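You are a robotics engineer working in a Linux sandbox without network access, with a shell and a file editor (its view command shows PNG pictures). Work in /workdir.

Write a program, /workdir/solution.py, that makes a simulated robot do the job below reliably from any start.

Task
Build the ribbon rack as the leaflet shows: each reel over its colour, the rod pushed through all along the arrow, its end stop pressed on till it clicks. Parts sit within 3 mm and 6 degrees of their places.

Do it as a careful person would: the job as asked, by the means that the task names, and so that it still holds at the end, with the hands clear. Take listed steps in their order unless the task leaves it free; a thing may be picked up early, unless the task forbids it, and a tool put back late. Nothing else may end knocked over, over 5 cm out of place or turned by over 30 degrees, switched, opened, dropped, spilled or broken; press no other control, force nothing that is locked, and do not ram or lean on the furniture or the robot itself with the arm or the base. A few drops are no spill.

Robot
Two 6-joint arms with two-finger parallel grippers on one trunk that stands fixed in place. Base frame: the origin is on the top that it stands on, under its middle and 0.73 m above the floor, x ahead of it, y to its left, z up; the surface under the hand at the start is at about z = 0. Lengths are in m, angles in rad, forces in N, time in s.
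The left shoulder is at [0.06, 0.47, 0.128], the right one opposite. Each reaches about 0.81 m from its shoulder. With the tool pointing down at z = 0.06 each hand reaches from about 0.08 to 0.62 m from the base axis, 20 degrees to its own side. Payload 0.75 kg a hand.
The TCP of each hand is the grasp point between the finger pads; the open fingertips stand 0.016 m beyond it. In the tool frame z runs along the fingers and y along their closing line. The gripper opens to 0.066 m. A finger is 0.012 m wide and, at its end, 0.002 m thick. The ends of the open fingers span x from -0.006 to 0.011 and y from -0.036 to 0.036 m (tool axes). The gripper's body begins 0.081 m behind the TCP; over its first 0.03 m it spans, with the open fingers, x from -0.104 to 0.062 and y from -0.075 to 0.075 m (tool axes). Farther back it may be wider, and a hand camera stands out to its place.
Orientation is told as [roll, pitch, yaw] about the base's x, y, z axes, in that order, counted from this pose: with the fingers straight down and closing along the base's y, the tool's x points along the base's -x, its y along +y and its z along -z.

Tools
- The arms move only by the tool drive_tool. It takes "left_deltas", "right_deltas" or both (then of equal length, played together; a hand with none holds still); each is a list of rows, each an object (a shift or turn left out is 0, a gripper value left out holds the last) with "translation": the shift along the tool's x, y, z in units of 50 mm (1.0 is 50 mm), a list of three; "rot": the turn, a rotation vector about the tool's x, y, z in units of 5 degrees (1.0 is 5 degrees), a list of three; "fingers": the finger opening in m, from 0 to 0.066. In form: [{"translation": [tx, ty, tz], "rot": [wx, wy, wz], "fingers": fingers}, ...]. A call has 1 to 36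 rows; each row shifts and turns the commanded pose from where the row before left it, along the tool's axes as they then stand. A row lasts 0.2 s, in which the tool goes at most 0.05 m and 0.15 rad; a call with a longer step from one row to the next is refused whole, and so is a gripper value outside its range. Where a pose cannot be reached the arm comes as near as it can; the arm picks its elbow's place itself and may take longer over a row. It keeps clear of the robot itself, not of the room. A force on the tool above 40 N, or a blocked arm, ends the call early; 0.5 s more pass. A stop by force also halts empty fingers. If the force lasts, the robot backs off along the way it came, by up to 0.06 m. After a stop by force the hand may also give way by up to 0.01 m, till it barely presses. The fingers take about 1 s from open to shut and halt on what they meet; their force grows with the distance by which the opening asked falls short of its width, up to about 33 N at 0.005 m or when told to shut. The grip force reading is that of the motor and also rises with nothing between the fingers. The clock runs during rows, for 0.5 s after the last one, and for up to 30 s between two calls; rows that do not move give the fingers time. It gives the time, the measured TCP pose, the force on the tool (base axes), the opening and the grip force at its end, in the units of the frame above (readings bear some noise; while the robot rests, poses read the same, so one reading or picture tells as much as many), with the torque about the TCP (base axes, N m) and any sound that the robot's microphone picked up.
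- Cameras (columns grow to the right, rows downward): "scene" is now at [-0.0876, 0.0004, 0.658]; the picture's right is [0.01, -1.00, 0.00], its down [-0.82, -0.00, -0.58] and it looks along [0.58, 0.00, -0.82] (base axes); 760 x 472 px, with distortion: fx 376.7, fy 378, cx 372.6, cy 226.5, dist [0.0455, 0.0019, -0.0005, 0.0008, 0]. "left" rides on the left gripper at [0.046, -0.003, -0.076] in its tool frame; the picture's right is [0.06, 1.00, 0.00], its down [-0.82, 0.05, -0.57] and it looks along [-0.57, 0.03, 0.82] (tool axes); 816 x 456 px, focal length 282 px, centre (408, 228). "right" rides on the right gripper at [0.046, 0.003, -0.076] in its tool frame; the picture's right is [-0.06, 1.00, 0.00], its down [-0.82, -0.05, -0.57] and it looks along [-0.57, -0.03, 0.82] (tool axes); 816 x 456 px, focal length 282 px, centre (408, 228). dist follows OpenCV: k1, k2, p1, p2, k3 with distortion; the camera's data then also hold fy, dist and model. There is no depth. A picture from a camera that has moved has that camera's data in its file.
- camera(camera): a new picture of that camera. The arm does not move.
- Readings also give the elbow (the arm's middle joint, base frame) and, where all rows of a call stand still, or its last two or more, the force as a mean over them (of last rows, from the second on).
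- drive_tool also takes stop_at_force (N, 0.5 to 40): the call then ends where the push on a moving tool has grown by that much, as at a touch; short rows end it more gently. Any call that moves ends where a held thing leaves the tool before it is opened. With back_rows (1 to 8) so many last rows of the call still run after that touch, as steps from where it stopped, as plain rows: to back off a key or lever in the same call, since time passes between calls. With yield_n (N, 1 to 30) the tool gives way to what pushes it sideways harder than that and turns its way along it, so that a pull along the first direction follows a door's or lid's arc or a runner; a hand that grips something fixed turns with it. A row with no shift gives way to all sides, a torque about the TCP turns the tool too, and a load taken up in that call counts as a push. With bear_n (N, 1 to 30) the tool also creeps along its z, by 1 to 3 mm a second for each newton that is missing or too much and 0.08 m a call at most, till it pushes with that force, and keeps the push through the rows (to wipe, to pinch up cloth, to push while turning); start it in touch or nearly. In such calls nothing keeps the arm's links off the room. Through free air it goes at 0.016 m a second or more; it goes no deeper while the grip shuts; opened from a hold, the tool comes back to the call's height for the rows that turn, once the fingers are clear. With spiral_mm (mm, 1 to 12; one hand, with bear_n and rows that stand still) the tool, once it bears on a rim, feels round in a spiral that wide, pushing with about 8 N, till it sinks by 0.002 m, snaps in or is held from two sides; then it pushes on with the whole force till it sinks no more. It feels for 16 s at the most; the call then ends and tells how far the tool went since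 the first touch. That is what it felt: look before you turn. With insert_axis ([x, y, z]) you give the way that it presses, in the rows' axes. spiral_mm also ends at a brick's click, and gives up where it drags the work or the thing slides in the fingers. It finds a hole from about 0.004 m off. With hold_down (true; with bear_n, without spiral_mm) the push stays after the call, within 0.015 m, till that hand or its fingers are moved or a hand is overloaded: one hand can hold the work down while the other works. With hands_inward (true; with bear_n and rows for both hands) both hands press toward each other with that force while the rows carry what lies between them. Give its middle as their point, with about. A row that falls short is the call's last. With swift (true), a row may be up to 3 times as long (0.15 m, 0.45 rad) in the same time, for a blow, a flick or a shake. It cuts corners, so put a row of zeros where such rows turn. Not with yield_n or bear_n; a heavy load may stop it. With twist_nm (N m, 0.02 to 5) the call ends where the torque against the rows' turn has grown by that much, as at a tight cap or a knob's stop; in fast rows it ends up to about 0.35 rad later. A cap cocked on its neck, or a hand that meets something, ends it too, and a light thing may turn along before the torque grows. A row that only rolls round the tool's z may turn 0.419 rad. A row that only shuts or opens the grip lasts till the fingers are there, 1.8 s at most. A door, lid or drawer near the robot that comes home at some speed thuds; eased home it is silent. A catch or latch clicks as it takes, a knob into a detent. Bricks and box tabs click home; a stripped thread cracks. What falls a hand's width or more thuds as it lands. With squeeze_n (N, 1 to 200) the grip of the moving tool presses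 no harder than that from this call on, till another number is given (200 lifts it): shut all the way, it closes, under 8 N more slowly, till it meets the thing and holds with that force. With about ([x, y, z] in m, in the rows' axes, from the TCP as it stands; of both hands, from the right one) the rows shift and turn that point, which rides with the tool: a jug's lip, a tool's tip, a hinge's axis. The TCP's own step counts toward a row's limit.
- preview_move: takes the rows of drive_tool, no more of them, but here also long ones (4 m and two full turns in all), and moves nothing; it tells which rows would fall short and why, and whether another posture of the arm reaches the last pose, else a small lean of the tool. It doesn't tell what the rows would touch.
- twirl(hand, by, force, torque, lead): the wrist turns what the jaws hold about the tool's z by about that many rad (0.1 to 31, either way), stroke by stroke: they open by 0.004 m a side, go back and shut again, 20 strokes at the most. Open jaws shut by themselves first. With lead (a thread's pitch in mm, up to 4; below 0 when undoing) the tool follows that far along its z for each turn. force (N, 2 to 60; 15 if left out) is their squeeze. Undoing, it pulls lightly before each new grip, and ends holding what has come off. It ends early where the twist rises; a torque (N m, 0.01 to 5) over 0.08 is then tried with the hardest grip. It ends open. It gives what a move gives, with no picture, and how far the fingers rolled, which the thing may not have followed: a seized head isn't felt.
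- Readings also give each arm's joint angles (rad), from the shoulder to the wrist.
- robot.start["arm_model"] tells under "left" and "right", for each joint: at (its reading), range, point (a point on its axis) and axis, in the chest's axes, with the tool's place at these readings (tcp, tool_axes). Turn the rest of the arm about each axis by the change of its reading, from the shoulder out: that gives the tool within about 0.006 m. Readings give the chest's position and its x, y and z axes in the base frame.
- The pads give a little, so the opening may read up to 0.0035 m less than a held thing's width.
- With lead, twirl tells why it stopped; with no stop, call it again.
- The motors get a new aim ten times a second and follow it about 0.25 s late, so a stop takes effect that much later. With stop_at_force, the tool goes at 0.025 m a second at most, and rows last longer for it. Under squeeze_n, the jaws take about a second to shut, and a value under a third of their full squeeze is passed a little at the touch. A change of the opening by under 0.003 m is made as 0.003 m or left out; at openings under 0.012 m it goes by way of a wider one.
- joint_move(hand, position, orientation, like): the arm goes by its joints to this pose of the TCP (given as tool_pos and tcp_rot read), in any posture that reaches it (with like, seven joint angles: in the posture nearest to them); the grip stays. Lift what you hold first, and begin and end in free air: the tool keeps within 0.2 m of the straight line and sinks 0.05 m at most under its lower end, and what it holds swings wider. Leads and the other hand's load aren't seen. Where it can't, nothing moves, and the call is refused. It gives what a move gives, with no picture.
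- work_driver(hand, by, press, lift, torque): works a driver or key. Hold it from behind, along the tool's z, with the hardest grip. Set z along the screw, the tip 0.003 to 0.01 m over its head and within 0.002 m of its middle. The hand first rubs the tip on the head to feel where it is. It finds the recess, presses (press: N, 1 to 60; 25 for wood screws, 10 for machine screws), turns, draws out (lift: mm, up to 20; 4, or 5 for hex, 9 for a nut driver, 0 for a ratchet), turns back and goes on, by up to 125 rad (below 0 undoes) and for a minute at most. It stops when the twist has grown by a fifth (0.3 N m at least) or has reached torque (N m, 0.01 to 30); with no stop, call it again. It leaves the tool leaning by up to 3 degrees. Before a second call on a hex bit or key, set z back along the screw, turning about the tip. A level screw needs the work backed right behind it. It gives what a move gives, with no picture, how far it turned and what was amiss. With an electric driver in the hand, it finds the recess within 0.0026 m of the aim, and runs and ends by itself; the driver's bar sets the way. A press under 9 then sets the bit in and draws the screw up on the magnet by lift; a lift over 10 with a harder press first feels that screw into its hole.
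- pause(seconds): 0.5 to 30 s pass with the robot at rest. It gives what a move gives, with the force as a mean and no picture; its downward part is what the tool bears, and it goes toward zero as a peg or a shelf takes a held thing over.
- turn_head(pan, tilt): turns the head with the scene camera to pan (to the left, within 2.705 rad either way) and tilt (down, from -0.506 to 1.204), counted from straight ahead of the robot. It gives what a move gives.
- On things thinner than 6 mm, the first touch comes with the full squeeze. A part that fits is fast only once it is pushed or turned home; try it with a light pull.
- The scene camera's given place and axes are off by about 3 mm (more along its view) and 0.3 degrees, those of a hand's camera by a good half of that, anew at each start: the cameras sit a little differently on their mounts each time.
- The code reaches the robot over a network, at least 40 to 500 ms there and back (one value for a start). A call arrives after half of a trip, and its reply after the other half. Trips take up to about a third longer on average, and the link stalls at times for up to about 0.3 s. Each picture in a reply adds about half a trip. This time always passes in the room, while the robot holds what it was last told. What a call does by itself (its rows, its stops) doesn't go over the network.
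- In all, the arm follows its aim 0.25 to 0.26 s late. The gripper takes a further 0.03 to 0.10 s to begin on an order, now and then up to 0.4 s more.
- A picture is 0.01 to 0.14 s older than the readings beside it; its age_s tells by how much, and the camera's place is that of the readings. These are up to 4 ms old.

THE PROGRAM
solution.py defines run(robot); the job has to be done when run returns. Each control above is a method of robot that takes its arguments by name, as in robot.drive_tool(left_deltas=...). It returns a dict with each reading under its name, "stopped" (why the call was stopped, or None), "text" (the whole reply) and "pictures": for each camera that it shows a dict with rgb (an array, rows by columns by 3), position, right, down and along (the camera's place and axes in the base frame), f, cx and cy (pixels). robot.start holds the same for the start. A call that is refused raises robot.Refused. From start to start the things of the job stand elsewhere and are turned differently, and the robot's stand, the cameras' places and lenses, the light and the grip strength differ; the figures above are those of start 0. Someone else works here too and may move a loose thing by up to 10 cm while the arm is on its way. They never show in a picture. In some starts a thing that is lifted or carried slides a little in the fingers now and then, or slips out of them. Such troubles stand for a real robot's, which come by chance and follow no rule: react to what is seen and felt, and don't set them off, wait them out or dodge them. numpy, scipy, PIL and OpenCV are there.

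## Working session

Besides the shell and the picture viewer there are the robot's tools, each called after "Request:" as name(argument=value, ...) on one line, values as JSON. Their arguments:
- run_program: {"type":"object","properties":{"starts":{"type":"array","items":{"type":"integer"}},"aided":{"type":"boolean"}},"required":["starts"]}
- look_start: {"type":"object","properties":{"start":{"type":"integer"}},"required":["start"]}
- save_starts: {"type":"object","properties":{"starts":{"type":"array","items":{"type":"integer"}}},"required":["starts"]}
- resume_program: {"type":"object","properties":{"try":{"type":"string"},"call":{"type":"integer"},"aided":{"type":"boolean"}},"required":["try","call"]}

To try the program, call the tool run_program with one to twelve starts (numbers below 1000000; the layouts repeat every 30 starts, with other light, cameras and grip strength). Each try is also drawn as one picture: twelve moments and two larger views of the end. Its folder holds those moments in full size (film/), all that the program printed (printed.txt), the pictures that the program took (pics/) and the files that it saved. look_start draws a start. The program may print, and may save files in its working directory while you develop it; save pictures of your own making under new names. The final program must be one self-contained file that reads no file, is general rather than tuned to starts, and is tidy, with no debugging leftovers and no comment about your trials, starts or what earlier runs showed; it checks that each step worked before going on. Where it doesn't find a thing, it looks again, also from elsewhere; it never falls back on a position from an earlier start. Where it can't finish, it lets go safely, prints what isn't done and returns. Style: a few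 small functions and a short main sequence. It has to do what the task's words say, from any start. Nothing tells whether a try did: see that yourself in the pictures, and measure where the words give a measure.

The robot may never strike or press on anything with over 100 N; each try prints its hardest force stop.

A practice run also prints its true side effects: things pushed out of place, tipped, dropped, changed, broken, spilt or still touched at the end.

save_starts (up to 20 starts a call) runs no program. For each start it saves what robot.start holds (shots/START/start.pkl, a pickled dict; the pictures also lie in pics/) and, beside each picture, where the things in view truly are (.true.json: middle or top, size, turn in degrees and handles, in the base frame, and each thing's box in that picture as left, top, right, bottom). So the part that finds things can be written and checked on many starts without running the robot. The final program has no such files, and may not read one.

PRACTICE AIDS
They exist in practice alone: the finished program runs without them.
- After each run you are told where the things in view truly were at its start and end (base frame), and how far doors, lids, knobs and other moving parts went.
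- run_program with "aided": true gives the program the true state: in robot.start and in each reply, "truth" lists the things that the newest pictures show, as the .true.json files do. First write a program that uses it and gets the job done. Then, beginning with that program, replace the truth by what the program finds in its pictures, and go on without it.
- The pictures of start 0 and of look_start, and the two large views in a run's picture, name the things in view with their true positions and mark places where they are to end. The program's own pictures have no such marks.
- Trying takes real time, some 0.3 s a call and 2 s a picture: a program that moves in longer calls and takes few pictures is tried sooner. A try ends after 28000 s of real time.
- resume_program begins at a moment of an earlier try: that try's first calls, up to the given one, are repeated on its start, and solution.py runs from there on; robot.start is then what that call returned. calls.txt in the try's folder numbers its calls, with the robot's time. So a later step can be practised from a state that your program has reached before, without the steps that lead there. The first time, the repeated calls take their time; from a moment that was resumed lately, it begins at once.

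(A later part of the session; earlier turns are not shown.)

```bash
cd /workdir && cat src/35_find.py src/36_kit.py src/40_arm.py
```

```text
# ---------------------------------------------------------------- searching the table

FOUND = 0.66
TONE_SPREAD = np.float32([0.6, 0.13, 0.16])
TABLE_TOP = np.mgrid[0.04:0.72:0.006, -0.66:0.66:0.006, 0:1].reshape(3, -1).T
TABLE_TONE = tone(np.array(TABLE))


def unlike(tones, wanted):
    """From 0 to 1, how much tones differ from the wanted ones; strong colours may differ more."""
    square = np.square((tones - np.float32(wanted)) / TONE_SPREAD).sum(-1) / (1 + norm(wanted[..., 1:], axis=-1)) ** 2
    return square / (1 + square)


class Overview(View):
    """A picture of the whole table, its colour cast taken out by the table's own colour."""

    def __init__(self, picture):
        super().__init__(picture)
        self.tones = np.float32(tone(self.rgb))
        near = self.tones_at(TABLE_TOP[norm((TABLE_TOP - (0.2, 0, 0)) / (0.25, 0.5, 1), axis=1) < 1][::11])
        alike = unlike(near[:, None], near) < 0.2
        self.tones += TABLE_TONE - np.median(near[alike[alike.sum(1).argmax()]], axis=0)
        bare = TABLE_TOP[unlike(self.tones_at(TABLE_TOP), TABLE_TONE) < 0.1, :2]
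        self.table = TABLE_TOP[Delaunay(bare[ConvexHull(bare).vertices]).find_simplex(TABLE_TOP[:, :2]) >= 0]

    def tones_at(self, points):
        pixels = np.clip(self.project(points)[0] + 0.5, 0, self.size - 1).astype(int)
        return self.tones[pixels[..., 1], pixels[..., 0]]

    def probes(self, bodies, others, count):
        """Points on some bodies and close round them, and the tones that they may show; an unknown colour is any ribbon's."""
        corners = self.project(np.vstack([apply(b.pose, b.shape.corners) for b in bodies]))[0]
        (left, top), (right, bottom) = np.clip([corners.min(0) - 5, corners.max(0) + 5], 0, self.size).astype(int)
        grid = np.mgrid[left:right + 1, top:bottom + 1]
        pixels, size = grid.reshape(2, -1).T, grid.shape[1:]
        depth, body, _, colour, shade = self.cast(bodies + others, pixels)
        close = cv2.dilate(np.uint8((body >= 0) & (body < len(bodies))).reshape(size), np.ones((7, 7)))
        pick = np.random.default_rng(0).permutation(np.flatnonzero(close))[:count]
        paints = RIBBONS.values() if np.isnan(colour).any() else [TABLE]
        drawn = [np.float32(np.where(np.isnan(colour), paint, colour) * (1 - 0.8 * shade[:, None])) for paint in paints]
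        wanted = [tone(cv2.GaussianBlur(d.reshape(*size, 3), (0, 0), 1.1).reshape(-1, 3)[pick]) for d in drawn]
        points = self.pose[:3, 3] + self.rays(pixels) * np.nan_to_num(depth, posinf=0)[:, None]
        return np.where(body[:, None] < 0, self.on_level(pixels, 0), points)[pick], np.array(wanted)

    def misfit(self, points, wanted):
        tones = self.tones_at(points)
        return np.min([unlike(tones, w[:points.shape[-2]]) for w in wanted], axis=0).mean(-1)

    def resemblance(self, bodies, others):
        """From 0 to 1, how well the picture bears out the colours and the edges of these bodies."""
        return 0.75 * (1 - self.misfit(*self.probes(bodies, others, 2000))) + 0.25 * agreement(self, bodies, others)[0]

    def candidates(self, bodies, places):
        """The likeliest poses for the first body, with the rest fixed to it; yaws count from the line of sight."""
        home, ahead, found = bodies[0].pose, shift(0.32, self.pose[1, 3]), []
        bearings = np.arctan2(places[:, 1] - self.pose[1, 3], places[:, 0] - self.pose[0, 3])
        frames = np.tile(np.eye(4), (len(places), 1, 1))
        frames[:, :3, :3], frames[:, :3, 3] = Rotation.from_rotvec(np.outer(bearings, (0, 0, 1))).as_matrix(), places
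        for yaw in np.arange(0, 360, min(0.7 / bodies[0].shape.radius, 15)):
            level = turn(z=yaw) @ shift(*-home[:2, 3]) @ home
            points, wanted = self.probes([Body(b.name, b.shape, ahead @ level @ inv(home) @ b.pose) for b in bodies], [], 600)
            best = frames
            for count, kept in ((25, 400), (120, 40), (600, 3)):
                misfit = self.misfit((points[:count] - ahead[:3, 3]) @ best[:, :3, :3].swapaxes(1, 2) + best[:, None, :3, 3], wanted)
                best = best[np.argsort(misfit)[:kept]]
            found += zip(np.sort(misfit), best @ level)
        poses = []
        for _, pose in sorted(found, key=lambda entry: entry[0]):
            if len(poses) < 4 and all(norm(between(pose, other) / in_metres([15] * 6)) > 1 for other in poses):
                poses.append(pose)
        return poses

    def polish(self, bodies, others):
        """Slides and turns the bodies a little, first onto their colours and then onto their edges."""
        points, wanted = self.probes(bodies, others, 1200)
        pivot, best, random = shift(*bodies[0].pose[:3, 3]), np.zeros(6), np.random.default_rng(0)
        for spread in (8, 5, 3, 1.5):
            twists = [best, *(best + in_metres(random.normal(0, spread, (100, 6)) * (1, 1, 0, 0, 0, 0.3)))]
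            best = twists[self.misfit(np.array([apply(pivot @ from_twist(t) @ inv(pivot), points) for t in twists]), wanted).argmin()]
        move_bodies(bodies, pivot, best)
        fit(self, bodies, others, pivot, in_metres((2, 2, 0.01, 0.01, 0.01, 1.5)), wide=False)

    def find(self, bodies, others, near=1.0):
        """Slides and turns the bodies as one to where the picture shows them best. Returns the resemblance there."""
        first, results = bodies[0], []
        places = self.table[norm(self.table[:, :2] - first.pose[:2, 3], axis=1) < near]
        height = apply(first.pose, first.shape.corners)[:, 2].mean()
        places = places[unlike(self.tones_at(places + (0, 0, height)), TABLE_TONE) > 0.2]
        places = places[self.cast(others, self.project(places + (0, 0, height))[0])[1] < 0]
        for pose in self.candidates(bodies, places):
            move_bodies(bodies, np.eye(4), to_twist(pose @ inv(first.pose)))
            self.polish(bodies, others)
            results.append((self.resemblance(bodies, others), first.pose))
        note('   find', first.name, len(places), *[float(r[0]) for r in results])  # dev
        score, pose = max(results, key=lambda result: result[0], default=(0, first.pose))
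        move_bodies(bodies, np.eye(4), to_twist(pose @ inv(first.pose)))
        return score


class Kit(list):
    """All the things, each group laid out as it is packed, till a picture tells where it stands."""

    def __init__(self):
        def thing(name, shape, on=None, at=(0, 0, 0)):
            self.append(Body(name, shape, step(*at), on))
            return self[-1]
        super().__init__()
        self.base, self.bar = thing('base', BASE), thing('guide bar', BAR)
        tray = thing('divider tray', DIVIDER_TRAY)
        self.dividers = [thing('divider', DIVIDER, tray, (44 * (i - 2.5), 0, 6)) for i in range(6)]
        tray = thing('rod tray', ROD_TRAY)
        self.rod, self.stop = thing('rod', ROD, tray, (0, 0, 25)), thing('end stop', STOP, tray, (0, -51, 16))
        self.scale = thing('scale', SCALE, thing('scale holder', SCALE_TRAY), (0, 0, 4))
        tray = thing('reel tray', REEL_TRAY)
        self.reels = [thing('reel', ANY_REEL, tray, (55 * (i - 2), 0, 34)) for i in range(5)]
        self.leaflet = thing('leaflet', LEAFLET, at=(2000, 0, 0))
        self.parts, self.sides = [*self.dividers, *self.reels, self.rod, self.stop, self.bar, self.scale], (-1.0, 1.0)

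    def split(self, support):
        """A support with what rests on it, and all else."""
        return [b for b in self if b.on is support], [b for b in self if b.on is not support]

    def free_space(self, points):
        """How far these points keep from the leaflet and from the table's sides, where there may be walls."""
        return min(self.leaflet.distance(points), points[:, 1].min() - self.sides[0], self.sides[1] - points[:, 1].max())

    def locate(self, view, support, near=1.0):
        group, others = self.split(support)
        if support.missing:
            return self.search(view, support)
        if support is self.leaflet:
            self.sides = view.table[:, 1].min(), view.table[:, 1].max()
            support.pose = shift(self.base.pose[0, 3] + 0.13, self.base.pose[1, 3]) @ turn(z=-90)
            return fit(view, group, others, support.pose, in_metres((90, 35, 0.01, 0.01, 0.01, 8)))[0] > 0.2
        if support is self.reels[0].on and self.reels[0].name == 'reel':
            view.find(group, others)
            self.tell_colours(view)
            near = 0.03
        return view.find(group, others, near) > FOUND

    def search(self, view, part):
        """Looks for a missing part where it was last, and all over the table, whichever side it lies on."""
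        others = [b for b in self if b is not part]
        best = max(FOUND, view.resemblance([part], others) + 0.15)
        for lying in (np.eye(4), turn(x=90), turn(y=90)):
            heights = apply(lying, part.shape.corners)[:, 2]
            guess = Body(part.name, part.shape, shift(z=-heights.min()) @ lying)
            score = view.find([guess], others) if np.ptp(heights) < 0.065 else 0
            if score > best:
                best, part.pose, part.on, part.loose = score, guess.pose, part, False
        part.missing = best <= FOUND
        return not part.missing

    def tell_colours(self, view):
        costs = [[-view.resemblance([Body(name, shape, reel.pose)], [b for b in self if b is not reel])
                  for name, shape in REELS.items()] for reel in self.reels]
        note(np.round(costs, 2))  # dev
        for reel, index in zip(self.reels, linear_sum_assignment(costs)[1]):
            reel.name, reel.shape = list(REELS.items())[index]


# ---------------------------------------------------------------- the arms

DOWN = turn(y=180)
JOINT_LIMITS = np.array([(-170, 170), (-88, 78), (-99, 163), (-170, 170), (12, 123), (-171, 171)])
PLAY = np.array([(0.35, 0.5, 0.9, 0.35, 0.45, 0.4), (0, 2.5, 0.3, 0, 0, 0)])  # degrees, and more for each metre of reach
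SAG = np.array([(0, -0.4, 0.5, 0, 0, 0), (0, 2.9, -0.3, 0, 0, 0)])
RUN_UP = np.array([0.3, 0.8, 0.5, 0.5, 0.5, 0.5])
STIFFNESS = np.array([1.25, 5, 5.2, 1.05, 1.4, 0.5])  # N m for each degree


class Trouble(Exception):
    """A step did not work out."""


class Arm:
    """One arm as its motors read it: kinematics, the pose last commanded (aim) and the lag of its joints."""

    def __init__(self, robot, side):
        self.robot, self.side, self.sign = robot, side, 1 if side == 'left' else -1
        model = robot.start['arm_model'][side]
        points = np.array([model['point'][i] for i in (1, 3, 5)] + [model['tcp']])
        self.shoulder = points[0] + robot.start['chest position']
        self.links = norm(np.diff(points, axis=0), axis=1)
        self.take(robot.start)
        self.aim, self.goal, self.trim = self.reading, self.reading, np.zeros((2, 6))

    def take(self, reply):
        self.reply, self.opening = reply, reply[self.side + '_gripper_width']
        self.force = np.array(reply[self.side + '_contact_force'])
        self.reading = shift(*reply[self.side + '_tool_pos'])
        self.reading[:3, :3] = Rotation.from_euler('xyz', reply[self.side + '_tcp_rot']).as_matrix() @ DOWN[:3, :3]

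    @property
    def joints(self):
        return self.inverse(self.reading)

    def forward(self, q):
        upper, fore, hand = self.links
        return (shift(*self.shoulder) @ turn(z=q[0]) @ turn(y=q[1]) @ shift(z=upper) @ turn(y=q[2]) @ shift(z=fore)
                @ turn(z=q[3]) @ turn(y=q[4]) @ turn(z=q[5]) @ shift(z=hand))

    def elbow(self, pose):
        q = self.inverse(pose)
        return apply(turn(z=q[0]) @ turn(y=q[1]), (0, 0, self.links[0])) + self.shoulder

    def inverse(self, pose):
        upper, fore, hand = self.links
        x, y, z = wrist = pose[:3, 3] - hand * pose[:3, 2] - self.shoulder
        elbow = np.arccos(np.clip((wrist @ wrist - upper ** 2 - fore ** 2) / (2 * upper * fore), -1, 0.975))
        lean = np.arctan2(np.hypot(x, y), z) - np.arctan2(fore * np.sin(elbow), upper + fore * np.cos(elbow))
        q = np.degrees([np.arctan2(y, x), lean, elbow])
        rest = (turn(z=q[0]) @ turn(y=q[1] + q[2])).T @ pose
        angles = np.arctan2(rest[1, 2], rest[0, 2]), np.arccos(min(rest[2, 2], 1)), np.arctan2(rest[2, 1], -rest[2, 0])
        return np.concatenate([q, np.degrees(angles)])

    def room(self, pose):
        """Degrees left to the nearest end of a joint, or steps of 2 mm to the full stretch; below zero is out of reach."""
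        q, wrist = self.inverse(pose), pose[:3, 3] - self.links[2] * pose[:3, 2] - self.shoulder
        stretch = (0.993 * self.links[:2].sum() - norm(wrist)) / (2 * MM)
        return min((q - JOINT_LIMITS[:, 0]).min(), (JOINT_LIMITS[:, 1] - q).min(), stretch)

    def clearance(self, points):
        """Steps of 2 mm between these points and the foot of the arm or the trunk."""
        to_foot = norm(points[:, :2] - self.shoulder[:2], axis=1) - 0.15 + 0.32 * points[:, 2]
        return min(to_foot.min(), norm(points[:, :2], axis=1).min() - 0.08) / (2 * MM)

    def reaches(self, pose):
        """Asks the robot whether it can come down to this pose, and go a little nearer to its shoulder."""
        inward = (self.shoulder - pose[:3, 3]) * (1, 1, 0)
        line = self.line(self.aim, step(z=100) @ pose, 1)
        aims = [line[len(line) // 2], line[-1], shift(*4 * MM * inward / norm(inward)) @ pose]
        return 'fall short' not in self.robot.preview_move(**{self.side + '_deltas': self.rows(aims)})['text']

    def strain(self, force):
        """How far each joint has to be aimed ahead for the tool to push with this force."""
        q = self.joints
        shifts = np.array([(self.forward(q + nudge) - self.forward(q))[:3, 3] for nudge in 0.01 * np.eye(6)])
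        return shifts @ force / np.radians(0.01) / STIFFNESS

    def rows(self, aims):
        steps = [between(a, b) for a, b in zip([self.aim] + aims, aims)]
        return [{'translation': (s[:3] / 0.05).tolist(), 'rot': (s[3:] / 5).tolist()} for s in steps]

    def play_out(self, aims):
        """Commands these poses, one a row."""
        for first in range(0, len(aims), 36):
            part = aims[first:first + 36]
            self.take(self.robot.drive_tool(**{self.side + '_deltas': self.rows(part)}))
            self.aim = part[-1]
            if self.reply['stopped'] or 'out of reach' in self.reply['text']:
                self.aim = self.goal = self.reading
                note(self.reply['text'][:300])  # dev
                raise Trouble(f"the {self.side} arm was stopped: {self.reply['stopped'] or 'out of reach'}")

    def line(self, start, goal, pace):
        """Poses on a straight line; the tool turns the way round that the joints allow."""
        first, last = self.inverse(start), self.inverse(goal)
        swing = max(norm(between(start, goal)[3:]), abs(last[5] - first[5]) + abs(last[0] - first[0]))
        length = max(norm(goal[:3, 3] - start[:3, 3]), abs(last - first)[:3].max() / 200)
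        count = int(max(length / pace, swing / 5.5)) + 1
        poses = []
        for part in np.arange(1, count + 1) / count:
            pose = self.forward(first + part * (last - first))
            pose[:3, 3] = start[:3, 3] + part * (goal[:3, 3] - start[:3, 3])
            poses.append(pose)
        return poses

    def joint_path(self, poses, pace):
        line = poses[:1]
        for goal in poses[1:]:
            if self.room(goal) < -8:
                raise Trouble(f'the {self.side} arm cannot reach {goal[:3, 3].round(3)}')
            line += self.line(line[-1], goal, pace)
        return np.array([self.inverse(pose) for pose in line])

    def follow(self, path, gain=0):
        """Leads the joints along a path, each aimed ahead by its sag and by the play that friction gives it.

        With a gain, what a joint misses at the end trims its lag for the way that it last went.
        """
        lag, aims = path[0] - self.inverse(self.aim), []
        for before, q in zip(path, path[1:]):
            rising, most = np.int8(q > before), np.minimum(12 * abs(q - before), 1)
            reach = 1, norm(self.forward(q)[:2, 3] - self.shoulder[:2])
            wanted = rising.choose(self.trim) + reach @ (SAG + (0.5 - rising) * PLAY)
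            lag += np.clip(wanted - lag, -most, most)
            aims.append(self.forward(q - lag))
        self.goal = self.forward(path[-1])
        self.play_out(aims)
        self.trim[rising, range(6)] += gain * np.clip(self.joints - path[-1], -0.6, 0.6) * (abs(wanted - lag) < 0.05)

    def run_up(self, goal, onward, gain):
        """Backs off, and comes to the goal with each joint moving the way that leads onward."""
        q, now = self.inverse(goal), self.joints
        back = q - np.where(self.inverse(onward) > q, RUN_UP, -RUN_UP)
        self.follow(np.linspace(now, back, int(abs(back - now).max() / 0.8) + 5), gain)
        note('     back', (self.joints - back).round(2).tolist())  # dev
        self.follow(np.linspace(back, q, 7), gain)
        note('     forth', (self.joints - q).round(2).tolist(), self.trim.round(2).tolist())  # dev

    def jump(self, pose):
        """Goes by the joints to a pose. That is then the exact aim, free of the errors that add up over many rows."""
        angles = Rotation.from_matrix(pose[:3, :3] @ DOWN[:3, :3]).as_euler('xyz')
        self.take(self.robot.joint_move(hand=self.side, position=pose[:3, 3].tolist(), orientation=angles.tolist(),
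                                        like=self.reply[self.side + '_joint angles']))
        self.aim = self.goal = pose

    def grip(self, opening):
        """Sets the fingers' opening in mm."""
        if opening == 0 or abs(opening * MM - self.opening) > 2 * MM:
            self.take(self.robot.drive_tool(**{self.side + '_deltas': [{'fingers': min(opening, 66) * MM}]}))
```

```bash
cd /workdir && cat src/50_hand.py src/60_handling.py
```

```text
# ---------------------------------------------------------------- the hands, steered by their cameras

FIRST_LOOK, NEXT_LOOK = (8, 8, 7, 3, 3, 3), (1.5, 1.5, 1.5, 0.7, 0.7, 0.7)
SEEN, SURE, CLEAR, FOOT, ELBOW_ROOM, ENOUGH_ROOM = 0.3, 0.55, 0.105, 0.13, 0.095, 16
HAND_CORNERS = np.array([(x, y, -60) for x in (-20, 20) for y in (-52, 52)] + [(-63, 0, -160)]) * MM
HAND_BULK = np.array([(x, y * side, z) for side in (-1, 1) for x, y, z in (
    (-22, 75, -81), (22, 75, -81), (62, 20, -81), (-104, 20, -81), (-104, 20, -130), (-30, 30, -200), (30, 30, -200))]) * MM


class Lost(Trouble):
    """A thing is not where it was thought to be."""


class Hand(Arm):
    """An arm that knows from its pictures how far its tool truly lies from where it is read."""

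    def __init__(self, robot, side, world):
        self.world, self.mate = world, None
        self.load = self.hold = self.way = self.source = None
        self.offset, self.skew = np.zeros(3), np.eye(3)
        super().__init__(robot, side)
        self.mount = inv(self.reading) @ View(robot.start['pictures'][side]).pose
        self.eye, self.home = self.mount, shift(0.3, 0.4 * self.sign, 0.26) @ DOWN

    @property
    def pose(self):
        pose = shift(*self.reading[:3, 3] + self.offset)
        pose[:3, :3] = self.skew @ self.reading[:3, :3]
        return pose

    @pose.setter
    def pose(self, pose):
        self.offset, self.skew = pose[:3, 3] - self.reading[:3, 3], pose[:3, :3] @ self.reading[:3, :3].T

    def take(self, reply):
        super().take(reply)
        if self.load:
            self.load.pose = self.pose @ self.hold

    def as_read(self, pose):
        read = shift(*pose[:3, 3] - self.offset)
        read[:3, :3] = self.skew.T @ pose[:3, :3]
        return read

    def carrying(self, pose):
        """Where the tool has to be for its load to have this pose."""
        return pose @ inv(self.hold)

    def holds(self):
        if self.load:
            self.grip(0)
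        return bool(self.load) and self.opening / MM > max(self.way.width - 4, 0.8)

    def raised(self, pose):
        """This tool pose, lifted till fingers and load pass over all things."""
        lowest = pose[2, 3] - 20 * MM
        if self.load:
            lowest = min(lowest, apply(pose @ self.hold, self.load.shape.corners)[:, 2].min())
        return shift(z=max(CLEAR - lowest, 0)) @ pose

    def move(self, *goals, pace=0.025):
        self.follow(self.joint_path([self.reading] + [self.as_read(goal) for goal in goals], pace))

    def margin(self, pose):
        """The least room that a pose leaves the joints, the hand and its load, as far as it matters."""
        read, points = self.as_read(pose), apply(pose, HAND_BULK)
        rooms = [ENOUGH_ROOM, self.room(read), self.clearance(apply(read, HAND_CORNERS)),
                 (norm(read[:2, 3] - self.shoulder[:2]) - FOOT) / (2 * MM),
                 (ELBOW_ROOM - self.sign * (self.elbow(read) - self.shoulder)[1]) / (2 * MM)]
        if self.load:
            load = apply(pose, np.linspace(0, apply(self.hold, self.load.shape.corners[::5]), 8).reshape(-1, 3))
            rooms, points = rooms + [self.clearance(load)], np.vstack([points, load])
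        return min(*rooms, self.world.free_space(points) / (2 * MM))

    def roomy(self, poses, enough):
        """The first of these poses that leaves enough room, or else the one that leaves most."""
        return max(poses, key=lambda pose: min(self.margin(pose), enough))

    def fly(self, goal):
        """Goes over all things to the goal. Where the straight way is tight, it turns at a roomier place."""
        first, last = self.raised(self.pose), self.raised(goal)
        height, enough, flights = max(first[2, 3], last[2, 3]), min(self.margin(first), self.margin(last), 12) - 2, []
        spots = [first[:3, 3], last[:3, 3]] + [(x, y * self.sign, height) for y in (0.25, 0.12, 0.38) for x in (0.3, 0.38, 0.22)]
        for stops in [[]] + [[shift(*spot - end[:3, 3]) @ end for end in (first, last)] for spot in spots]:
            stops = [first, *stops, last]
            flight = [self.raised(pose) for a, b in zip(stops, stops[1:]) for pose in self.line(a, b, 0.029)]
            flights.append((min(map(self.margin, flight)), flight))
            if flights[-1][0] > enough:
                break
        if len(flights) > 1: note('  FLY', self.side, enough, *[float(f[0]) for f in flights])  # dev
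        self.move(first, *max(flights, key=lambda entry: entry[0])[1], goal, pace=0.03)
        self.trim -= self.trim.mean(0) / 2

    def feel(self, *goals, pace=0.002):
        """Goes on from the last goal where it may touch something."""
        self.follow(self.joint_path([self.goal] + [self.as_read(goal) for goal in goals], pace))

    def spiral(self):
        """Bears down and feels round for an opening. Tells whether the load sank; if not, it is lifted off."""
        before = self.reading
        self.take(self.robot.drive_tool(**{self.side + '_deltas': [{}] * 3}, bear_n=6, spiral_mm=3,
                                        insert_axis=(-self.pose[2, :3]).tolist()))
        self.aim = self.goal = self.reading
        note('  SPIRAL', ((self.reading - before)[:3, 3] * 1000).round(1), self.reply['stopped'])  # dev
        if self.reply['stopped'] or before[2, 3] - self.reading[2, 3] > 5 * MM:
            return True
        self.feel(step(z=35) @ self.pose, pace=0.004)
        self.jump(self.reading)
        return False

    def sink(self, goal, pace=0.002):
        """Goes down to a goal, and aims up to 6 mm lower where the hand stays above it. Returns that allowance."""
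        extra = 0
        for _ in range(3):
            self.feel(shift(z=-extra) @ goal, pace=pace)
            short = self.pose[2, 3] - goal[2, 3]
            if short < 1.2 * MM or extra > 5 * MM:
                break
            extra = min(extra + short, 6 * MM)
        return shift(z=-extra)

    def settle(self, goal, onward, within, about=np.eye(4), tries=range(1, 8)):
        """Comes to the goal again and again till a frame on the tool misses by less than given (mm, degrees)."""
        for attempt in range(tries.stop):
            self.run_up(self.as_read(goal), self.as_read(onward), 0.7 / (1 + attempt / 4))
            miss = between(goal @ about, self.pose @ about)
            note('   settle', attempt, miss)  # dev
            if attempt in tries and (abs(miss) < in_metres(within) * (1 + attempt / 8)).all():
                return
            if attempt > 1 and norm(miss[:3]) > 9 * MM:
                raise Trouble(f'the {self.side} hand is held up')

    def park(self):
        self.fly(shift(*self.home[:3, 3] - self.pose[:3, 3]) @ self.pose if self.load else self.home)

    def picture(self):
        view = View(self.robot.camera(camera=self.side)['pictures'][self.side])
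        self.reading = view.pose @ inv(self.mount)
        return self.place_view(view)

    def place_view(self, view):
        view.pose = self.pose @ self.eye
        if self.load:
            self.load.pose = self.pose @ self.hold
        return view

    def clutter(self, bodies):
        """What may hide these bodies or lie behind them."""
        middle = self.pose[:3, 3]
        near = [b for b in self.world if b not in bodies and norm(b.pose[:3, 3] - middle) < 0.25 + b.shape.radius]
        return near + finger_bodies(self.pose, self.opening) + finger_bodies(self.mate.pose, self.mate.opening)

    def calibrate(self):
        """Finds from the open fingertips how the camera sits on the hand."""
        view = self.picture()
        tips, roots = (finger_bodies(self.pose, self.opening, [kind]) for kind in (FINGERTIPS, FINGER_ROOTS))
        share, _, twist = fit(view, tips, roots, view.pose, in_metres((2, 2, 2, 0.2, 0.2, 0.2)))
        note('calibrate', share, twist)  # dev
        if share > 0.4:
            self.eye = self.eye @ inv(from_twist(twist))

    def sight(self, support, slack=NEXT_LOOK):
        """Takes a picture and corrects the tool's pose by a support and the things on it."""
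        view, bodies = self.picture(), [b for b in self.world if b.on is support and not b.loose]
        for slack in dict.fromkeys((slack, FIRST_LOOK)):
            copies = [Body(b.name, b.shape, b.pose) for b in bodies]
            share, count, twist = fit(view, copies, self.clutter(bodies), self.pose, in_metres(slack), wide=slack[0] > 2)
            note('  sight', self.side, support.name, share, count, twist)  # dev
            if share > SEEN and count > 40:
                self.pose = self.pose @ inv(from_twist(twist))
                return self.place_view(view)
        shot(self, view, 'lost')  # dev
        raise Lost(f'the {support.name} is not where it was')

    def measure(self, view, body, slacks):
        """Corrects the pose of a body and of what rests on it, within one slack or, where that fits poorly, the next.

        A slack counts in the body's axes; a load turns about the fingers.
        """
        before = body.pose
        for slack in np.atleast_2d(slacks):
            pivot = body.pose @ shift(*inv(self.hold)[:3, 3]) if body is self.load else body.pose
            share, count, twist = fit(view, [body], self.clutter([body]), pivot, in_metres(slack), wide=max(slack) > 2)
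            note('  measure', self.side, body.name, share, count, twist)  # dev
            if share > SURE:
                break
        if share < SEEN:
            body.pose = before
        for b in self.world:
            if b.on is body and b is not body:
                b.pose = body.pose @ inv(before) @ b.pose
        if body is self.load:
            self.hold = inv(self.pose) @ body.pose
        return share >= SEEN


# ---------------------------------------------------------------- picking and placing

FLIPS = np.eye(4), turn(z=180)
BETWEEN_PADS = 1, 0, 1, 0, 1, 0
SNUG, LOOSE = (1, 1, 0.3, 1, 1, 1), (4, 4, 0.5, 0.5, 0.5, 4)


def lean(pitch):
    """A tool that closes along y and points down and, by the pitch, along x; its camera is on the side of -x."""
    return turn(y=-pitch) @ DOWN


Way = namedtuple('Way', 'cost grip width taken_as put_as')


def worth(hand, way):
    """The least room that a way of moving a part leaves the arm, less the way's own cost; the last bit of room counts most."""
    room = min(hand.margin(shift(z=z) @ pose @ way.grip) for pose in (way.taken_as, way.put_as) for z in (0, 0.095))
    return room - 1.5 * max(6 - room, 0) - way.cost


def crowding(hand, part, way):
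    """A cost for fingers that come within 3 mm of the table or of other things, and for the hand within 12 mm."""
    fingers = np.vstack([(FINGER_POINTS + (0, way.width / 2 + 5, 0)) * (1, side, 1) for side in (-1, 1)]) * MM
    gaps = [3 * MM]
    for tool in (way.taken_as @ way.grip, way.put_as @ way.grip):
        near = [b for b in hand.world if b is not part and norm(b.pose[:3, 3] - tool[:3, 3]) < b.shape.radius + 0.13]
        for points, spare in ((apply(tool, fingers), 0), (apply(tool, HAND_BULK), 9 * MM)):
            gaps += [gap - spare for gap in (points[:, 2].min(), *(b.distance(points) for b in near))]
    return 3 * (3 - min(gaps) / MM)


def best_way(hand, part, ways):
    costs = [(crowding(hand, part, way), way) for way in ways]
    for cost, way in sorted(costs, key=lambda entry: entry[0] - worth(hand, entry[1]))[:50]:
        if cost > 24:
            continue
        hand.grip(way.width + 16)
        if all(hand.reaches(hand.as_read(pose @ way.grip)) for pose in (way.taken_as, way.put_as)):
            note(' WAY', hand.side, worth(hand, way), way.cost, crowding(hand, part, way), way.width, hand.inverse(way.taken_as @ way.grip).round().tolist(), hand.inverse(way.put_as @ way.grip).round().tolist())  # dev
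            return way
        note(' refused', worth(hand, way))  # dev
    raise Trouble(f'the {hand.side} arm finds no way to reach the {part.name} and its place')


def backed(tool, distance):
    """This tool pose, drawn back (mm) as steeply as it can go without moving along its closing line."""
    way = np.array([0, 0, 1]) - tool[2, 1] * tool[:3, 1]
    return step(*way * distance / norm(way)) @ tool


def grasp(hand, part, way, clear, slack=None, gap=10, peek=0):
    """Comes down on a part from so far (mm) above its grip and shuts the fingers on it, after a peek from along its x."""
    part.pose, grip, width = way.taken_as, way.grip, way.width
    above = step(z=25 + 30 * abs((part.pose @ grip)[2, 1]))
    hand.grip(width + 24)
    hand.fly(hand.roomy([above @ backed(part.pose @ step(x) @ grip, clear) for x in (peek, peek / 2, 0)], 2))
    hand.sight(part.on, FIRST_LOOK)
    hand.move(backed(part.pose @ grip, clear + 5))
    view = hand.sight(part.on)
    if not hand.measure(view, part, slack or (LOOSE if part.loose else SNUG)):
        shot(hand, view, 'missing')  # dev
        part.missing = True
        raise Lost(f'the {part.name} is not where it was')
    shot(hand, view, 'pick')  # dev
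    goal = part.pose @ grip
    hand.grip(width + gap)
    hand.settle(backed(goal, clear), goal, (2, 1.5, 3, 1, 1, 1), tries=range(4))
    hand.sink(goal, pace=0.005)
    note('  at part', between(part.pose, hand.pose @ inv(grip)))  # dev
    hand.grip(0)
    for rise in (1.5, 3, 4.5):
        if hand.opening / MM > width + 0.8:
            note('  opening', hand.opening * 1000, 'rise', rise)  # dev
            hand.grip(width + gap)
            hand.feel(step(z=rise) @ goal, pace=0.0005)
            hand.grip(0)
    if not -4 < hand.opening / MM - width < 0.8:
        note('  opening', hand.opening * 1000)  # dev
        raise Lost(f'the {part.name} was not gripped')
    hand.load, hand.way, hand.source = part, way._replace(taken_as=part.pose), part.on
    part.on, part.loose, part.missing = None, False, False
    hand.hold = from_twist(between(hand.pose, goal) * BETWEEN_PADS) @ inv(grip)
    note('  hold', hand.opening * 1000, between(inv(grip), hand.hold))  # dev


def pick(hand, part, ways, clear, **manner):
    """Takes a part in the best of these ways, unless the hand has it already, and returns that way."""
    if hand.load is not part:
        grasp(hand, part, best_way(hand, part, ways), clear, **manner)
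        hand.feel(step(z=15) @ hand.pose, pace=0.004)
        hand.move(hand.raised(hand.pose))
    return hand.way


def let_go(hand, support, opening):
    part, hand.load = hand.load, None
    hand.grip(opening)
    part.on = support
    hand.feel(backed(hand.pose, 12), pace=0.003)
    hand.move(backed(hand.pose, 30))


def withdraw(hand):
    """Takes a hand up and away, with its load if it still has one."""
    if not hand.holds():
        part, hand.load = hand.load, None
        if part:
            part.pose, part.on, part.loose, part.missing = hand.way.taken_as, hand.source, True, True
        hand.grip(hand.opening / MM + 10)
    hand.feel(backed(hand.pose, 12), pace=0.003)
    hand.park()


def on_deck(base, pose, x, y):
    """This upright pose, shifted to stand at a place (mm) on the deck."""
    return shift(*apply(base.pose, np.array([x, y, DECK]) * MM) - pose[:3, 3]) @ pose


def height(part, seat):
    return (part.pose[2, 3] - seat[2, 3]) / MM


def approach(hand, base, pose, slip):
    """Carries the load to 25 mm above a pose and looks how it is held; it may have slid by about the slip."""
    hand.fly(hand.carrying(step(z=25) @ pose))
    hand.measure(hand.sight(base, FIRST_LOOK), hand.load, slip)


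def lower(hand, seat, z, spare=3):
    """Lowers the load to a height above its seat (mm). Tells whether it got there without being held up."""
    hand.feel(hand.carrying(step(z=z) @ seat))
    note('  DOWN', z, between(seat, hand.load.pose), hand.force, CALLS[0])  # dev
    return height(hand.load, seat) < z + spare


def rest(hand, base, spot, along):
    """Presses the load on a spot of the deck. Level there at a known height, it shows how far along an axis it is held."""
    part, free = hand.load, np.eye(6)[along]
    level = 1 - np.eye(6)[2] - np.eye(6)[4 - along]
    approach(hand, base, spot, (0.3, 0.3, 0.01, 0.3, 0.3, 0.5))
    lower(hand, spot, -7)
    view = hand.sight(base)
    part.pose = spot @ from_twist(between(spot, part.pose) * level)
    keep(hand, view, 'square%d' % CALLS[0])  # dev
    hand.measure(view, part, 0.01 + 0.4 * level + 2.6 * free)
    shot(hand, view, 'resting')  # dev
    note('  THEN resting', between(spot, part.pose), CALLS[0])  # dev


def insert(hand, base, start, enter, within, slip, tries=5):
    """Lines the load up at a start right above its place, and calls enter till that tells that it went in."""
    part = hand.load
    for attempt in range(tries):
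        if height(part, start) < 0:
            hand.feel(step(z=-height(part, start)) @ hand.pose, pace=0.004)
        hand.move(hand.carrying(step(z=4) @ start), pace=0.008)
        view = hand.sight(base)
        hand.measure(view, part, slip)
        shot(hand, view, 'above')  # dev
        hand.settle(hand.carrying(start), hand.carrying(step(z=-10) @ start), within, hand.hold)
        note(' START', part.name, attempt, between(start, part.pose), CALLS[0])  # dev
        if enter():
            note(' INSERT ok', part.name, attempt)  # dev
            return True
        note(' INSERT failed', part.name, attempt)  # dev
    return False


def set_down(hand, base, seat, z, slip, short):
    """Lowers the load the last of the way, and looks whether it has got to less than so much (mm) above its seat."""
    lower(hand, seat, z)
    view = hand.sight(base)
    hand.measure(view, hand.load, slip)
    shot(hand, view, 'in')  # dev
    note('  THEN', between(seat, hand.load.pose), CALLS[0])  # dev
    return height(hand.load, seat) < short


def check_seated(hand, part, seat, slack, spare=4.5, look=NEXT_LOOK):
    """Looks whether all corners of a part lie within so many mm of their places."""
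    part.pose, part.loose = seat, True
    view = hand.sight(part.on, look)
    seen = hand.measure(view, part, slack)
    note(' SEATED', part.name, seen, between(seat, part.pose), abs(apply(part.pose - seat, part.shape.corners)).max() * 1000, CALLS[0])  # dev
    shot(hand, view, 'seated')  # dev
    if not seen or abs(apply(part.pose - seat, part.shape.corners)).max() > spare * MM:
        raise Trouble(f'the {part.name} does not sit right')
    part.loose = False


def check_from_aside(hand, part, seat, axis, slack, spare=4.5):
    """Steps back, and aside along an axis of the rack, to look at a part's face, where its height and tilt show."""
    back = shift(*-0.07 * hand.pose[:2, 2]) @ hand.pose
    lookouts = [hand.raised(shift(*part.on.pose[:3, axis] * far) @ back) for far in (-0.09, -0.06, 0.09, 0.06)]
    hand.fly(hand.roomy(lookouts, 5))
    check_seated(hand, part, seat, slack, spare, FIRST_LOOK)
    part.pose = seat


def sits(part, seat):
    return part.on is not None and not part.loose and norm(part.pose[:3, 3] - seat[:3, 3]) < 4 * MM


def make_way(worker):
    if worker.mate.pose[1, 3] * worker.mate.sign < 0.3:
        worker.mate.park()


def deliver(hands, part, base, seat, free_seats, ways, move):
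    """Brings a part to its seat with one hand or, where none reaches both, by way of a free seat."""
    def value(plan):
        return min(max(worth(hand, way) for way in ways(a, b)) for hand, a, b in plan) - 7 * len(plan)
    for hand in hands:
        if hand.load is part:
            move(hand, part, base, seat)
    if sits(part, seat):
        return
    plans = [[(hand, part.pose, seat)] for hand in hands]
    first, second = sorted(hands, key=lambda hand: norm(hand.shoulder - part.pose[:3, 3]))
    plan = max(plans + [[(first, part.pose, via), (second, via, seat)] for via in free_seats], key=value)
    note('PLAN', part.name, [(hand.side, round(max(worth(hand, way) for way in ways(a, b))), round((inv(base.pose) @ b)[0, 3] * 1000)) for hand, a, b in plan])  # dev
    for hand, _, goal in plan:
        make_way(hand)
        move(hand, part, base, goal)
```

```bash
cd /workdir && cat src/70_steps.py src/75_rod.py
```

```text
# ---------------------------------------------------------------- dividers and reels

REEL_SLIP = (1, 0.5, 0.5, 0.01, 0.5, 0.5), (1, 8, 8, 0.01, 0.5, 0.5)
NUDGES = (0, 0), (0, 2), (0, -2), (2, 0), (-2, 0)


def slot(base, x):
    return base.pose @ step(x, ROW, DECK - 12)


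def cradle(base, x):
    return base.pose @ step(x, ROW, DECK + 29.3)


def divider_ways(pose, seat):
    grips = [(abs(pitch - 20) / 10, step(z=36) @ turn(z=90) @ lean(pitch), 12) for pitch in range(-30, 41, 10)]
    grips += [(pitch / 15 + edge / 20, step(0, -edge, 39) @ turn(z=90) @ lean(pitch), 12) for pitch in (35, 45) for edge in (10, 20)]
    grips += [(9, step(z=36) @ lean(pitch), 46) for pitch in (-25, -10, 10, 25)]
    return [Way(*grip, pose @ a, seat @ b) for grip in grips for a in FLIPS for b in FLIPS]


def reel_ways(pose, seat):
    in_tray = pose[2, 3] < (DECK + 20) * MM
    return [Way(max(abs(pitch - 18) / 10, (pitch - 23) / 3) + abs(roll) / 30,
                step(0, -3, 20.5) @ turn(z=90) @ lean(pitch) @ step(-8, 0, -16), 24, pose @ a @ turn(x=roll), seat @ b)
            for pitch in range(2, 43, 8) for roll in ((-30, -15, 0) if in_tray else (0,)) for a in FLIPS for b in FLIPS]


def standing_places(base, y=FRONT):
    return [on_deck(base, base.pose, x, y) for x in range(-80, 81, 20)]


def move_divider(hand, part, base, seat):
    def enter():
        return any(lower(hand, aim, 7) and lower(hand, aim, 0.5) for aim in (seat @ step(*nudge) for nudge in NUDGES))
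    way = pick(hand, part, divider_ways(part.pose, seat), 45, gap=12)
    seat = way.put_as
    spots = [shift(*(place - seat)[:3, 3]) @ seat for place in standing_places(base, FRONT - 0.4 * (way.width - 12))]
    spot = max(spots, key=lambda spot: min(hand.margin(hand.carrying(spot)), 8) / 4 - norm(spot - seat) / 0.02)
    rest(hand, base, spot, 1)
    if abs(seat[2, 3] - spot[2, 3]) < MM:
        hand.feel(hand.pose)
        let_go(hand, base, way.width + 12)
        part.loose = True
        return
    hand.move(step(z=34) @ hand.pose, hand.carrying(step(z=46) @ seat), pace=0.008)
    if not insert(hand, base, step(z=22) @ seat, enter, (0.6, 0.7, 2.5, 1, 1, 0.5), (1, 0.4, 0.1, 0.2, 0.5, 0.5), tries=3):
        raise Trouble('the divider does not go in')
    let_go(hand, base, way.width + 12)
    check_from_aside(hand, part, seat, 0, (0.5, 3, 3, 8, 0.5, 0.5))


def move_reel(hand, part, base, seat):
    def tried(aim):
        def enter():
            return lower(hand, aim, 39) and set_down(hand, base, aim, 3.5, REEL_SLIP, 16)
        return insert(hand, base, step(z=52) @ aim, enter, (0.7, 2, 3, 9, 1, 1), REEL_SLIP, tries=1)
    seat = pick(hand, part, reel_ways(part.pose, seat), 15).put_as
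    approach(hand, base, seat @ step(0, -25, 46), REEL_SLIP)
    if not any(tried(seat @ step(x)) for x in (0, -1.8, 1.8, -3.5, 3.5)):
        raise Trouble(f'the {part.name} does not go in')
    let_go(hand, base, 32)
    check_seated(hand, part, seat, [(1, 0.3, 2, 0.01, 1, 1), (1, 9, 4, 0.01, 1, 1)])


def from_the_right(base, places):
    return sorted(places, key=lambda x: slot(base, x)[1, 3])


def set_divider(hands, kit, part, x):
    deliver(hands, part, kit.base, slot(kit.base, x), standing_places(kit.base), divider_ways, move_divider)


def set_reel(hands, kit, part, x, free):
    deliver(hands, part, kit.base, cradle(kit.base, x), [cradle(kit.base, at) for at in free], reel_ways, move_reel)


# ---------------------------------------------------------------- rod and end stop

HEAD, TIP, THREAD, HALFWAY = -116, 125.5, 229, 135
ROUND, SHAFT = 21.6, 9.8
ROLLS = 0, -15, 15, -30, 30, -42, 42
STOP_SLIP = 1, 0.2, 1, 0.01, 1, 0.5


def by_ends(hands, base):
    """The hand on the side of the arrow, and the other."""
    return sorted(hands, key=lambda hand: -hand.sign * base.pose[1, 0])


def rod_seat(base):
    return base.pose @ step(2.8, ROW, AXLE - 0.8) @ turn(z=180)


def threaded(base, depth, tip=0, head=6):
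    """The rod with its tip so deep behind the first divider's face, and its two ends so much too high (mm)."""
    return rod_seat(base) @ step(TIP + depth - THREAD, 0, tip) @ turn(y=np.degrees((head - tip) / 240)) @ step(-TIP)


def tips_below(pitch, depth):
    """A leaning grip whose lowest fingertip corner reaches so far (mm) below the part's axis."""
    angle = np.radians(pitch)
    return lean(pitch) @ step(-2, 0, (depth - 6 * abs(np.sin(angle))) / np.cos(angle) - 15.7)


def round_ways(pose, seat, grip, pitches, depths, rolls=ROLLS, seat_rolls=(0,), width=ROUND):
    """Grips across a round part that lies along x; the hand may lean aside by any of the rolls to take it and to put it."""
    return [Way(abs(pitch - pitches[0]) / 8 + (abs(a) + abs(b)) / 10 + (depths[0] - depth) / 2,
                turn(x=b) @ grip @ tips_below(pitch, depth), width, pose @ turn(x=a - b), seat)
            for pitch in pitches for depth in depths for a in rolls for b in seat_rolls]


def stroke(grip):
    """How deep (mm) a hand with this grip can lead the rod."""
    return min(HALFWAY, TIP - grip[0, 3] / MM - 23)


def threading_ways(hand, base, places, *choices):
    """Grips on the rod's shaft, dearer where they shorten the stroke or leave the hand little room at either end of it."""
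    ways = [way for x in places for way in round_ways(hand.world.rod.pose, threaded(base, 0), step(x), *choices, (0, -15, 15), SHAFT)]
    rooms = [min(hand.margin(threaded(base, depth) @ way.grip) for depth in (-60, stroke(way.grip))) for way in ways]
    return [way._replace(cost=way.cost + max(10 - room, 0) + (way.grip[0, 3] / MM - places[0]) / 6) for way, room in zip(ways, rooms)]


def watch_rack(hand, base):
    """Takes a hand to where it sees the arrow's end of the rack from the robot's side."""
    side = -np.sign(base.pose[0, 1])
    poses = [base.pose @ step(x, ROW + 100 * side, 100) @ turn(z=-side * yaw) @ lean(pitch)
             for x, yaw in ((20, 30), (-20, 26), (-60, 22)) for pitch in (45, 35)]
    hand.grip(66)
    hand.fly(max(poses, key=lambda pose: min(hand.margin(hand.raised(pose)), hand.margin(pose), 10)))
    hand.sight(base, FIRST_LOOK)


def look_along(hand, base, depth, low):
    """Holds the tip so far (mm) below the first hole, where the camera sees both between the fingers; else from aside."""
    rod = hand.load
    for aside in (0, 12, -12):
        hand.move(hand.carrying(threaded(base, depth, -low, 6 - low) @ step(y=aside)), pace=0.008)
        try:
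            view, rod.shape = hand.sight(base, (10, 7, 8, 1, 1.5, 1.5)), ROD_TIP
        except Lost:
            continue
        seen, rod.shape = hand.measure(view, rod, [(0.01, 0.01, 0.01, 0.01, 3, yaw) for yaw in (0.4, 1.5)]), ROD
        shot(hand, view, 'along')  # dev
        keep(hand, view, 'along%d' % CALLS[0])  # dev
        note(' ALONG', between(threaded(base, 0, 0, 0) @ step(TIP), rod.pose @ step(TIP)), (apply(inv(base.pose), rod.pose[:3, 3]) * 1000).round(1), CALLS[0])  # dev
        if seen:
            return
    raise Lost('the first hole is not found')


def touch_divider(hand, base):
    """Feels for the first divider's face below the hole, which tells how far the rod stands out from the fingers."""
    for depth in range(-24, 36, 4):
        hand.feel(hand.carrying(threaded(base, depth, -14, -8)))
        note(' TRIAL', depth, rod_depth(base, hand.load), hand.force, CALLS[0])  # dev
        if rod_depth(base, hand.load) < depth - 4.5:
            rack_shift(hand.mate, base)
            hand.hold = hand.hold @ step(2 - rod_depth(base, hand.load))
            return
    raise Lost('the first divider is not felt')


def rod_depth(base, rod):
    return THREAD + between(rod_seat(base), rod.pose)[0] / MM


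def rack_shift(watcher, base):
    """How far (mm) the rack has been pushed along since this hand last saw it."""
    before = base.pose
    watcher.measure(watcher.picture(), base, (7, 2, 0.01, 0.01, 0.01, 1))
    return -between(before, base.pose)[0] / MM


def push_rod(hand, base, depth, low):
    """Pushes the rod on, its tip aimed so low (mm). It ran freely if it kept up and the other hand saw the rack stay."""
    hand.feel(hand.carrying(threaded(base, depth, -low, 6 - depth / 57)), pace=0.003)
    pushed = rack_shift(hand.mate, base)
    note(' PUSH', float(depth), pushed, between(rod_seat(base), hand.load.pose), hand.force, CALLS[0])  # dev
    return pushed < 1.7 and rod_depth(base, hand.load) > depth - 15


def enter_rod(hand, base):
    for attempt in range(3):
        look_along(hand, base, -45, 6)
        look_along(hand, base, -30, 14)
        touch_divider(hand, base)
        for _ in range(2):
            look_along(hand, base, -11, 8)
        start, onward = (hand.carrying(threaded(base, depth, 0.5)) for depth in (-9, 0))
        hand.settle(start, onward, (3, 1, 1, 9, 0.6, 0.6), hand.hold @ step(TIP))
        note(' START rod', attempt, between(threaded(base, 0, 0, 0) @ step(TIP), hand.load.pose @ step(TIP)), CALLS[0])  # dev
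        if all(push_rod(hand, base, depth, low) for depth, low in ((4, 0), (10, 1), (16, 2))) and rod_depth(base, hand.load) > 10:
            return
        hand.feel(hand.carrying(threaded(base, -30)), pace=0.004)
    raise Trouble('the rod does not find the first hole')


def drive_rod(hand, base, end):
    """Pushes the rod on till it is so deep, or home. Where it catches, it is drawn back and led in lower."""
    rod = hand.load
    for low in range(5, 10):
        depth, free = rod_depth(base, rod), True
        while free and depth < end:
            depth = min(depth + (18 if depth < THREAD - 25 else 5), end)
            free = push_rod(hand, base, depth, low)
        if free or rod_depth(base, rod) > THREAD - 8:
            hand.feel(hand.carrying(threaded(base, rod_depth(base, rod), 0, 0)))
            return
        push_rod(hand, base, rod_depth(base, rod) - 15, low)
    raise Trouble('the rod does not go through')


def pass_rod(giver, base, rod):
    """Fetches the rod and holds it out over the rack, where the other hand takes it."""
    taker, side = giver.mate, -np.sign(base.pose[0, 1])
    shown = base.pose @ step(30, 60 * side, 135) @ turn(z=180)
    ways = round_ways(rod.pose, shown, step(38) @ turn(z=180), (45,), (10, 7, 4), width=SHAFT)
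    make_way(giver)
    pick(giver, rod, ways, 25)
    giver.fly(giver.carrying(shown))
    giver.sight(base, FIRST_LOOK)
    giver.move(giver.carrying(shown), pace=0.008)
    rod.on, rod.loose = base, True
    ways = threading_ways(taker, base, (-46,), (33, 28, 40), (12,), (0, -15, 15))
    try:
        grasp(taker, rod, best_way(taker, rod, ways), 25, slack=(1, 5, 3, 0.01, 0.01, 2), gap=18)
    finally:
        rod.on = None
    giver.load = None
    giver.grip(30)
    giver.move(backed(giver.pose, 20), shift(*-0.06 * giver.pose[:3, 2]) @ backed(giver.pose, 20), pace=0.008)
    giver.park()


def thread_rod(hands, kit):
    """Holds the rod by its shaft, where it cannot sag in the fingers, and leads it in till the dividers bear it."""
    (hand, mate), base, rod = by_ends(hands, kit.base), kit.base, kit.rod
    if hand.load is not rod and (mate.load is rod or rod.pose[1, 3] * hand.sign < -0.05):
        pass_rod(mate, base, rod)
    make_way(hand)
    pick(hand, rod, threading_ways(hand, base, (-46, -32, -18), (28, 18, 38), (12, 8, 4), ROLLS), 25, peek=-60)
    hand.fly(hand.carrying(threaded(base, -50, 20, 20)))
    watch_rack(mate, base)
    try:
        enter_rod(hand, base)
        drive_rod(hand, base, stroke(inv(hand.hold)))
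    except Trouble:
        if rod_depth(base, rod) > -10 and hand.holds():
            hand.feel(hand.carrying(threaded(base, -45)), pace=0.004)
        raise
    depth = rod_depth(base, rod)
    let_go(hand, base, 24)
    rod.pose = threaded(base, depth, 0, 0)
    for part in (rod, *kit.reels):
        part.loose = True


def hold_head(hand, base, rod):
    ways = round_ways(rod.pose, rod_seat(base), step(HEAD - 1), (30, 20, 40), (10,), (0,))
    grasp(hand, rod, best_way(hand, rod, ways), 25, slack=[(x, 0.5, 0.5, 0.01, 0.1, 0.2) for x in (4, 12)])
    rod.loose = True


def push_rod_home(hands, kit):
    (hand, mate), base, rod = by_ends(hands, kit.base), kit.base, kit.rod
    watch_rack(mate, base)
    hold_head(hand, base, rod)
    try:
        drive_rod(hand, base, THREAD + 22)
    finally:
        depth = min(rod_depth(base, rod), THREAD)
        let_go(hand, base, 34)
        rod.pose = threaded(base, depth, 0, 0)
    mate.park()


def lay_in_groove(hand, base, stop):
    """Lays the end stop where either hand can take it."""
    seats = [base.pose @ step(x, GROOVE, DECK + 10.7) @ turn(z=180) for x in (0, 30, -30, 60)]
    seat = max(seats, key=lambda seat: min(h.margin(seat @ lean(20 * -h.sign)) for h in (hand, hand.mate)))
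    pick(hand, stop, round_ways(stop.pose, seat, step(), (10, 0, 20, -10, 30), (5.5,), (0,), (0, -15, 15)), 20)
    approach(hand, base, step(z=12) @ seat, STOP_SLIP)
    if not insert(hand, base, step(z=12) @ seat, lambda: lower(hand, seat, 0), (3, 1, 3, 9, 2, 2), STOP_SLIP):
        raise Trouble('the end stop does not come to lie in the groove')
    let_go(hand, base, 28)
    stop.pose, stop.loose = seat, True


def stop_seat(base):
    return rod_seat(base) @ step(120.5)


def press_together(hands, relaxed, force):
    """The first hand pushes with this force and the second against it. Tells whether something clicked."""
    rows = {}
    for hand, q, sign in zip(hands, relaxed, (1, -1)):
        aims = [hand.forward(a) for a in np.linspace(hand.inverse(hand.aim), q + hand.strain(sign * force), 5)[1:]]
        rows[hand.side + '_deltas'], hand.aim = hand.rows(aims) + [{}], aims[-1]
    reply = hands[0].robot.drive_tool(**rows)
    for hand in hands:
        hand.take(reply)
        hand.aim, hand.goal = hand.reading if reply['stopped'] else hand.aim, hand.reading
    note(' PRESS', norm(force), reply.get('heard'), reply['stopped'], hands[0].force, hands[1].force)  # dev
    return bool(reply.get('heard'))


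def press_stop(hand, base, stop):
    """Leads the stop onto the tip and presses, harder and harder, against the hand at the head till it clicks."""
    hands, seat = (hand, hand.mate), stop_seat(base)
    approach(hand, base, seat @ step(45, 0, 5), STOP_SLIP)
    for attempt in range(4):
        hand.move(hand.carrying(seat @ step(32, 0, 12)), pace=0.008)
        view = hand.sight(base)
        hand.measure(view, stop, STOP_SLIP)
        shot(hand, view, 'before')  # dev
        hand.settle(hand.carrying(seat @ step(22)), hand.carrying(seat), (3, 1, 1, 9, 1.5, 1.5), hand.hold)
        hand.feel(hand.carrying(seat @ step(6)))
        relaxed = [h.inverse(h.aim) for h in hands]
        for force in (6, 11, 16, 20, 24, 28, 33):
            clicked = press_together(hands, relaxed, -force * seat[:3, 0])
            note('   at', between(seat, stop.pose))  # dev
            if clicked or between(seat, stop.pose)[0] > 9 * MM:
                break
        press_together(hands, relaxed, np.zeros(3))
        if clicked:
            return
        hand.feel(hand.carrying(seat @ step(30)), pace=0.004)
    raise Trouble('the end stop does not click')


def set_stop(hands, kit):
    """One hand holds the rod's head while the other presses the end stop on; the first brings it over, if need be."""
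    (mate, hand), base, rod, stop = by_ends(hands, kit.base), kit.base, kit.rod, kit.stop
    if mate.load is stop or (stop.on is not base and hand.load is not stop and stop.pose[1, 3] * hand.sign < -0.05):
        lay_in_groove(mate, base, stop)
    make_way(hand)
    seat, depth = stop_seat(base), 8 if stop.on is base else 5.5
    pick(hand, stop, round_ways(stop.pose, seat, turn(z=180), (30, 20, 40), (depth,), (0, 15, -15)), 20)
    hand.fly(hand.carrying(seat @ step(70, 0, 60)))
    hold_head(mate, base, rod)
    mate.load, rod.on = None, base
    press_stop(hand, base, stop)
    let_go(hand, base, 34)
    stop.pose, stop.loose = seat, True
    withdraw(mate)
```

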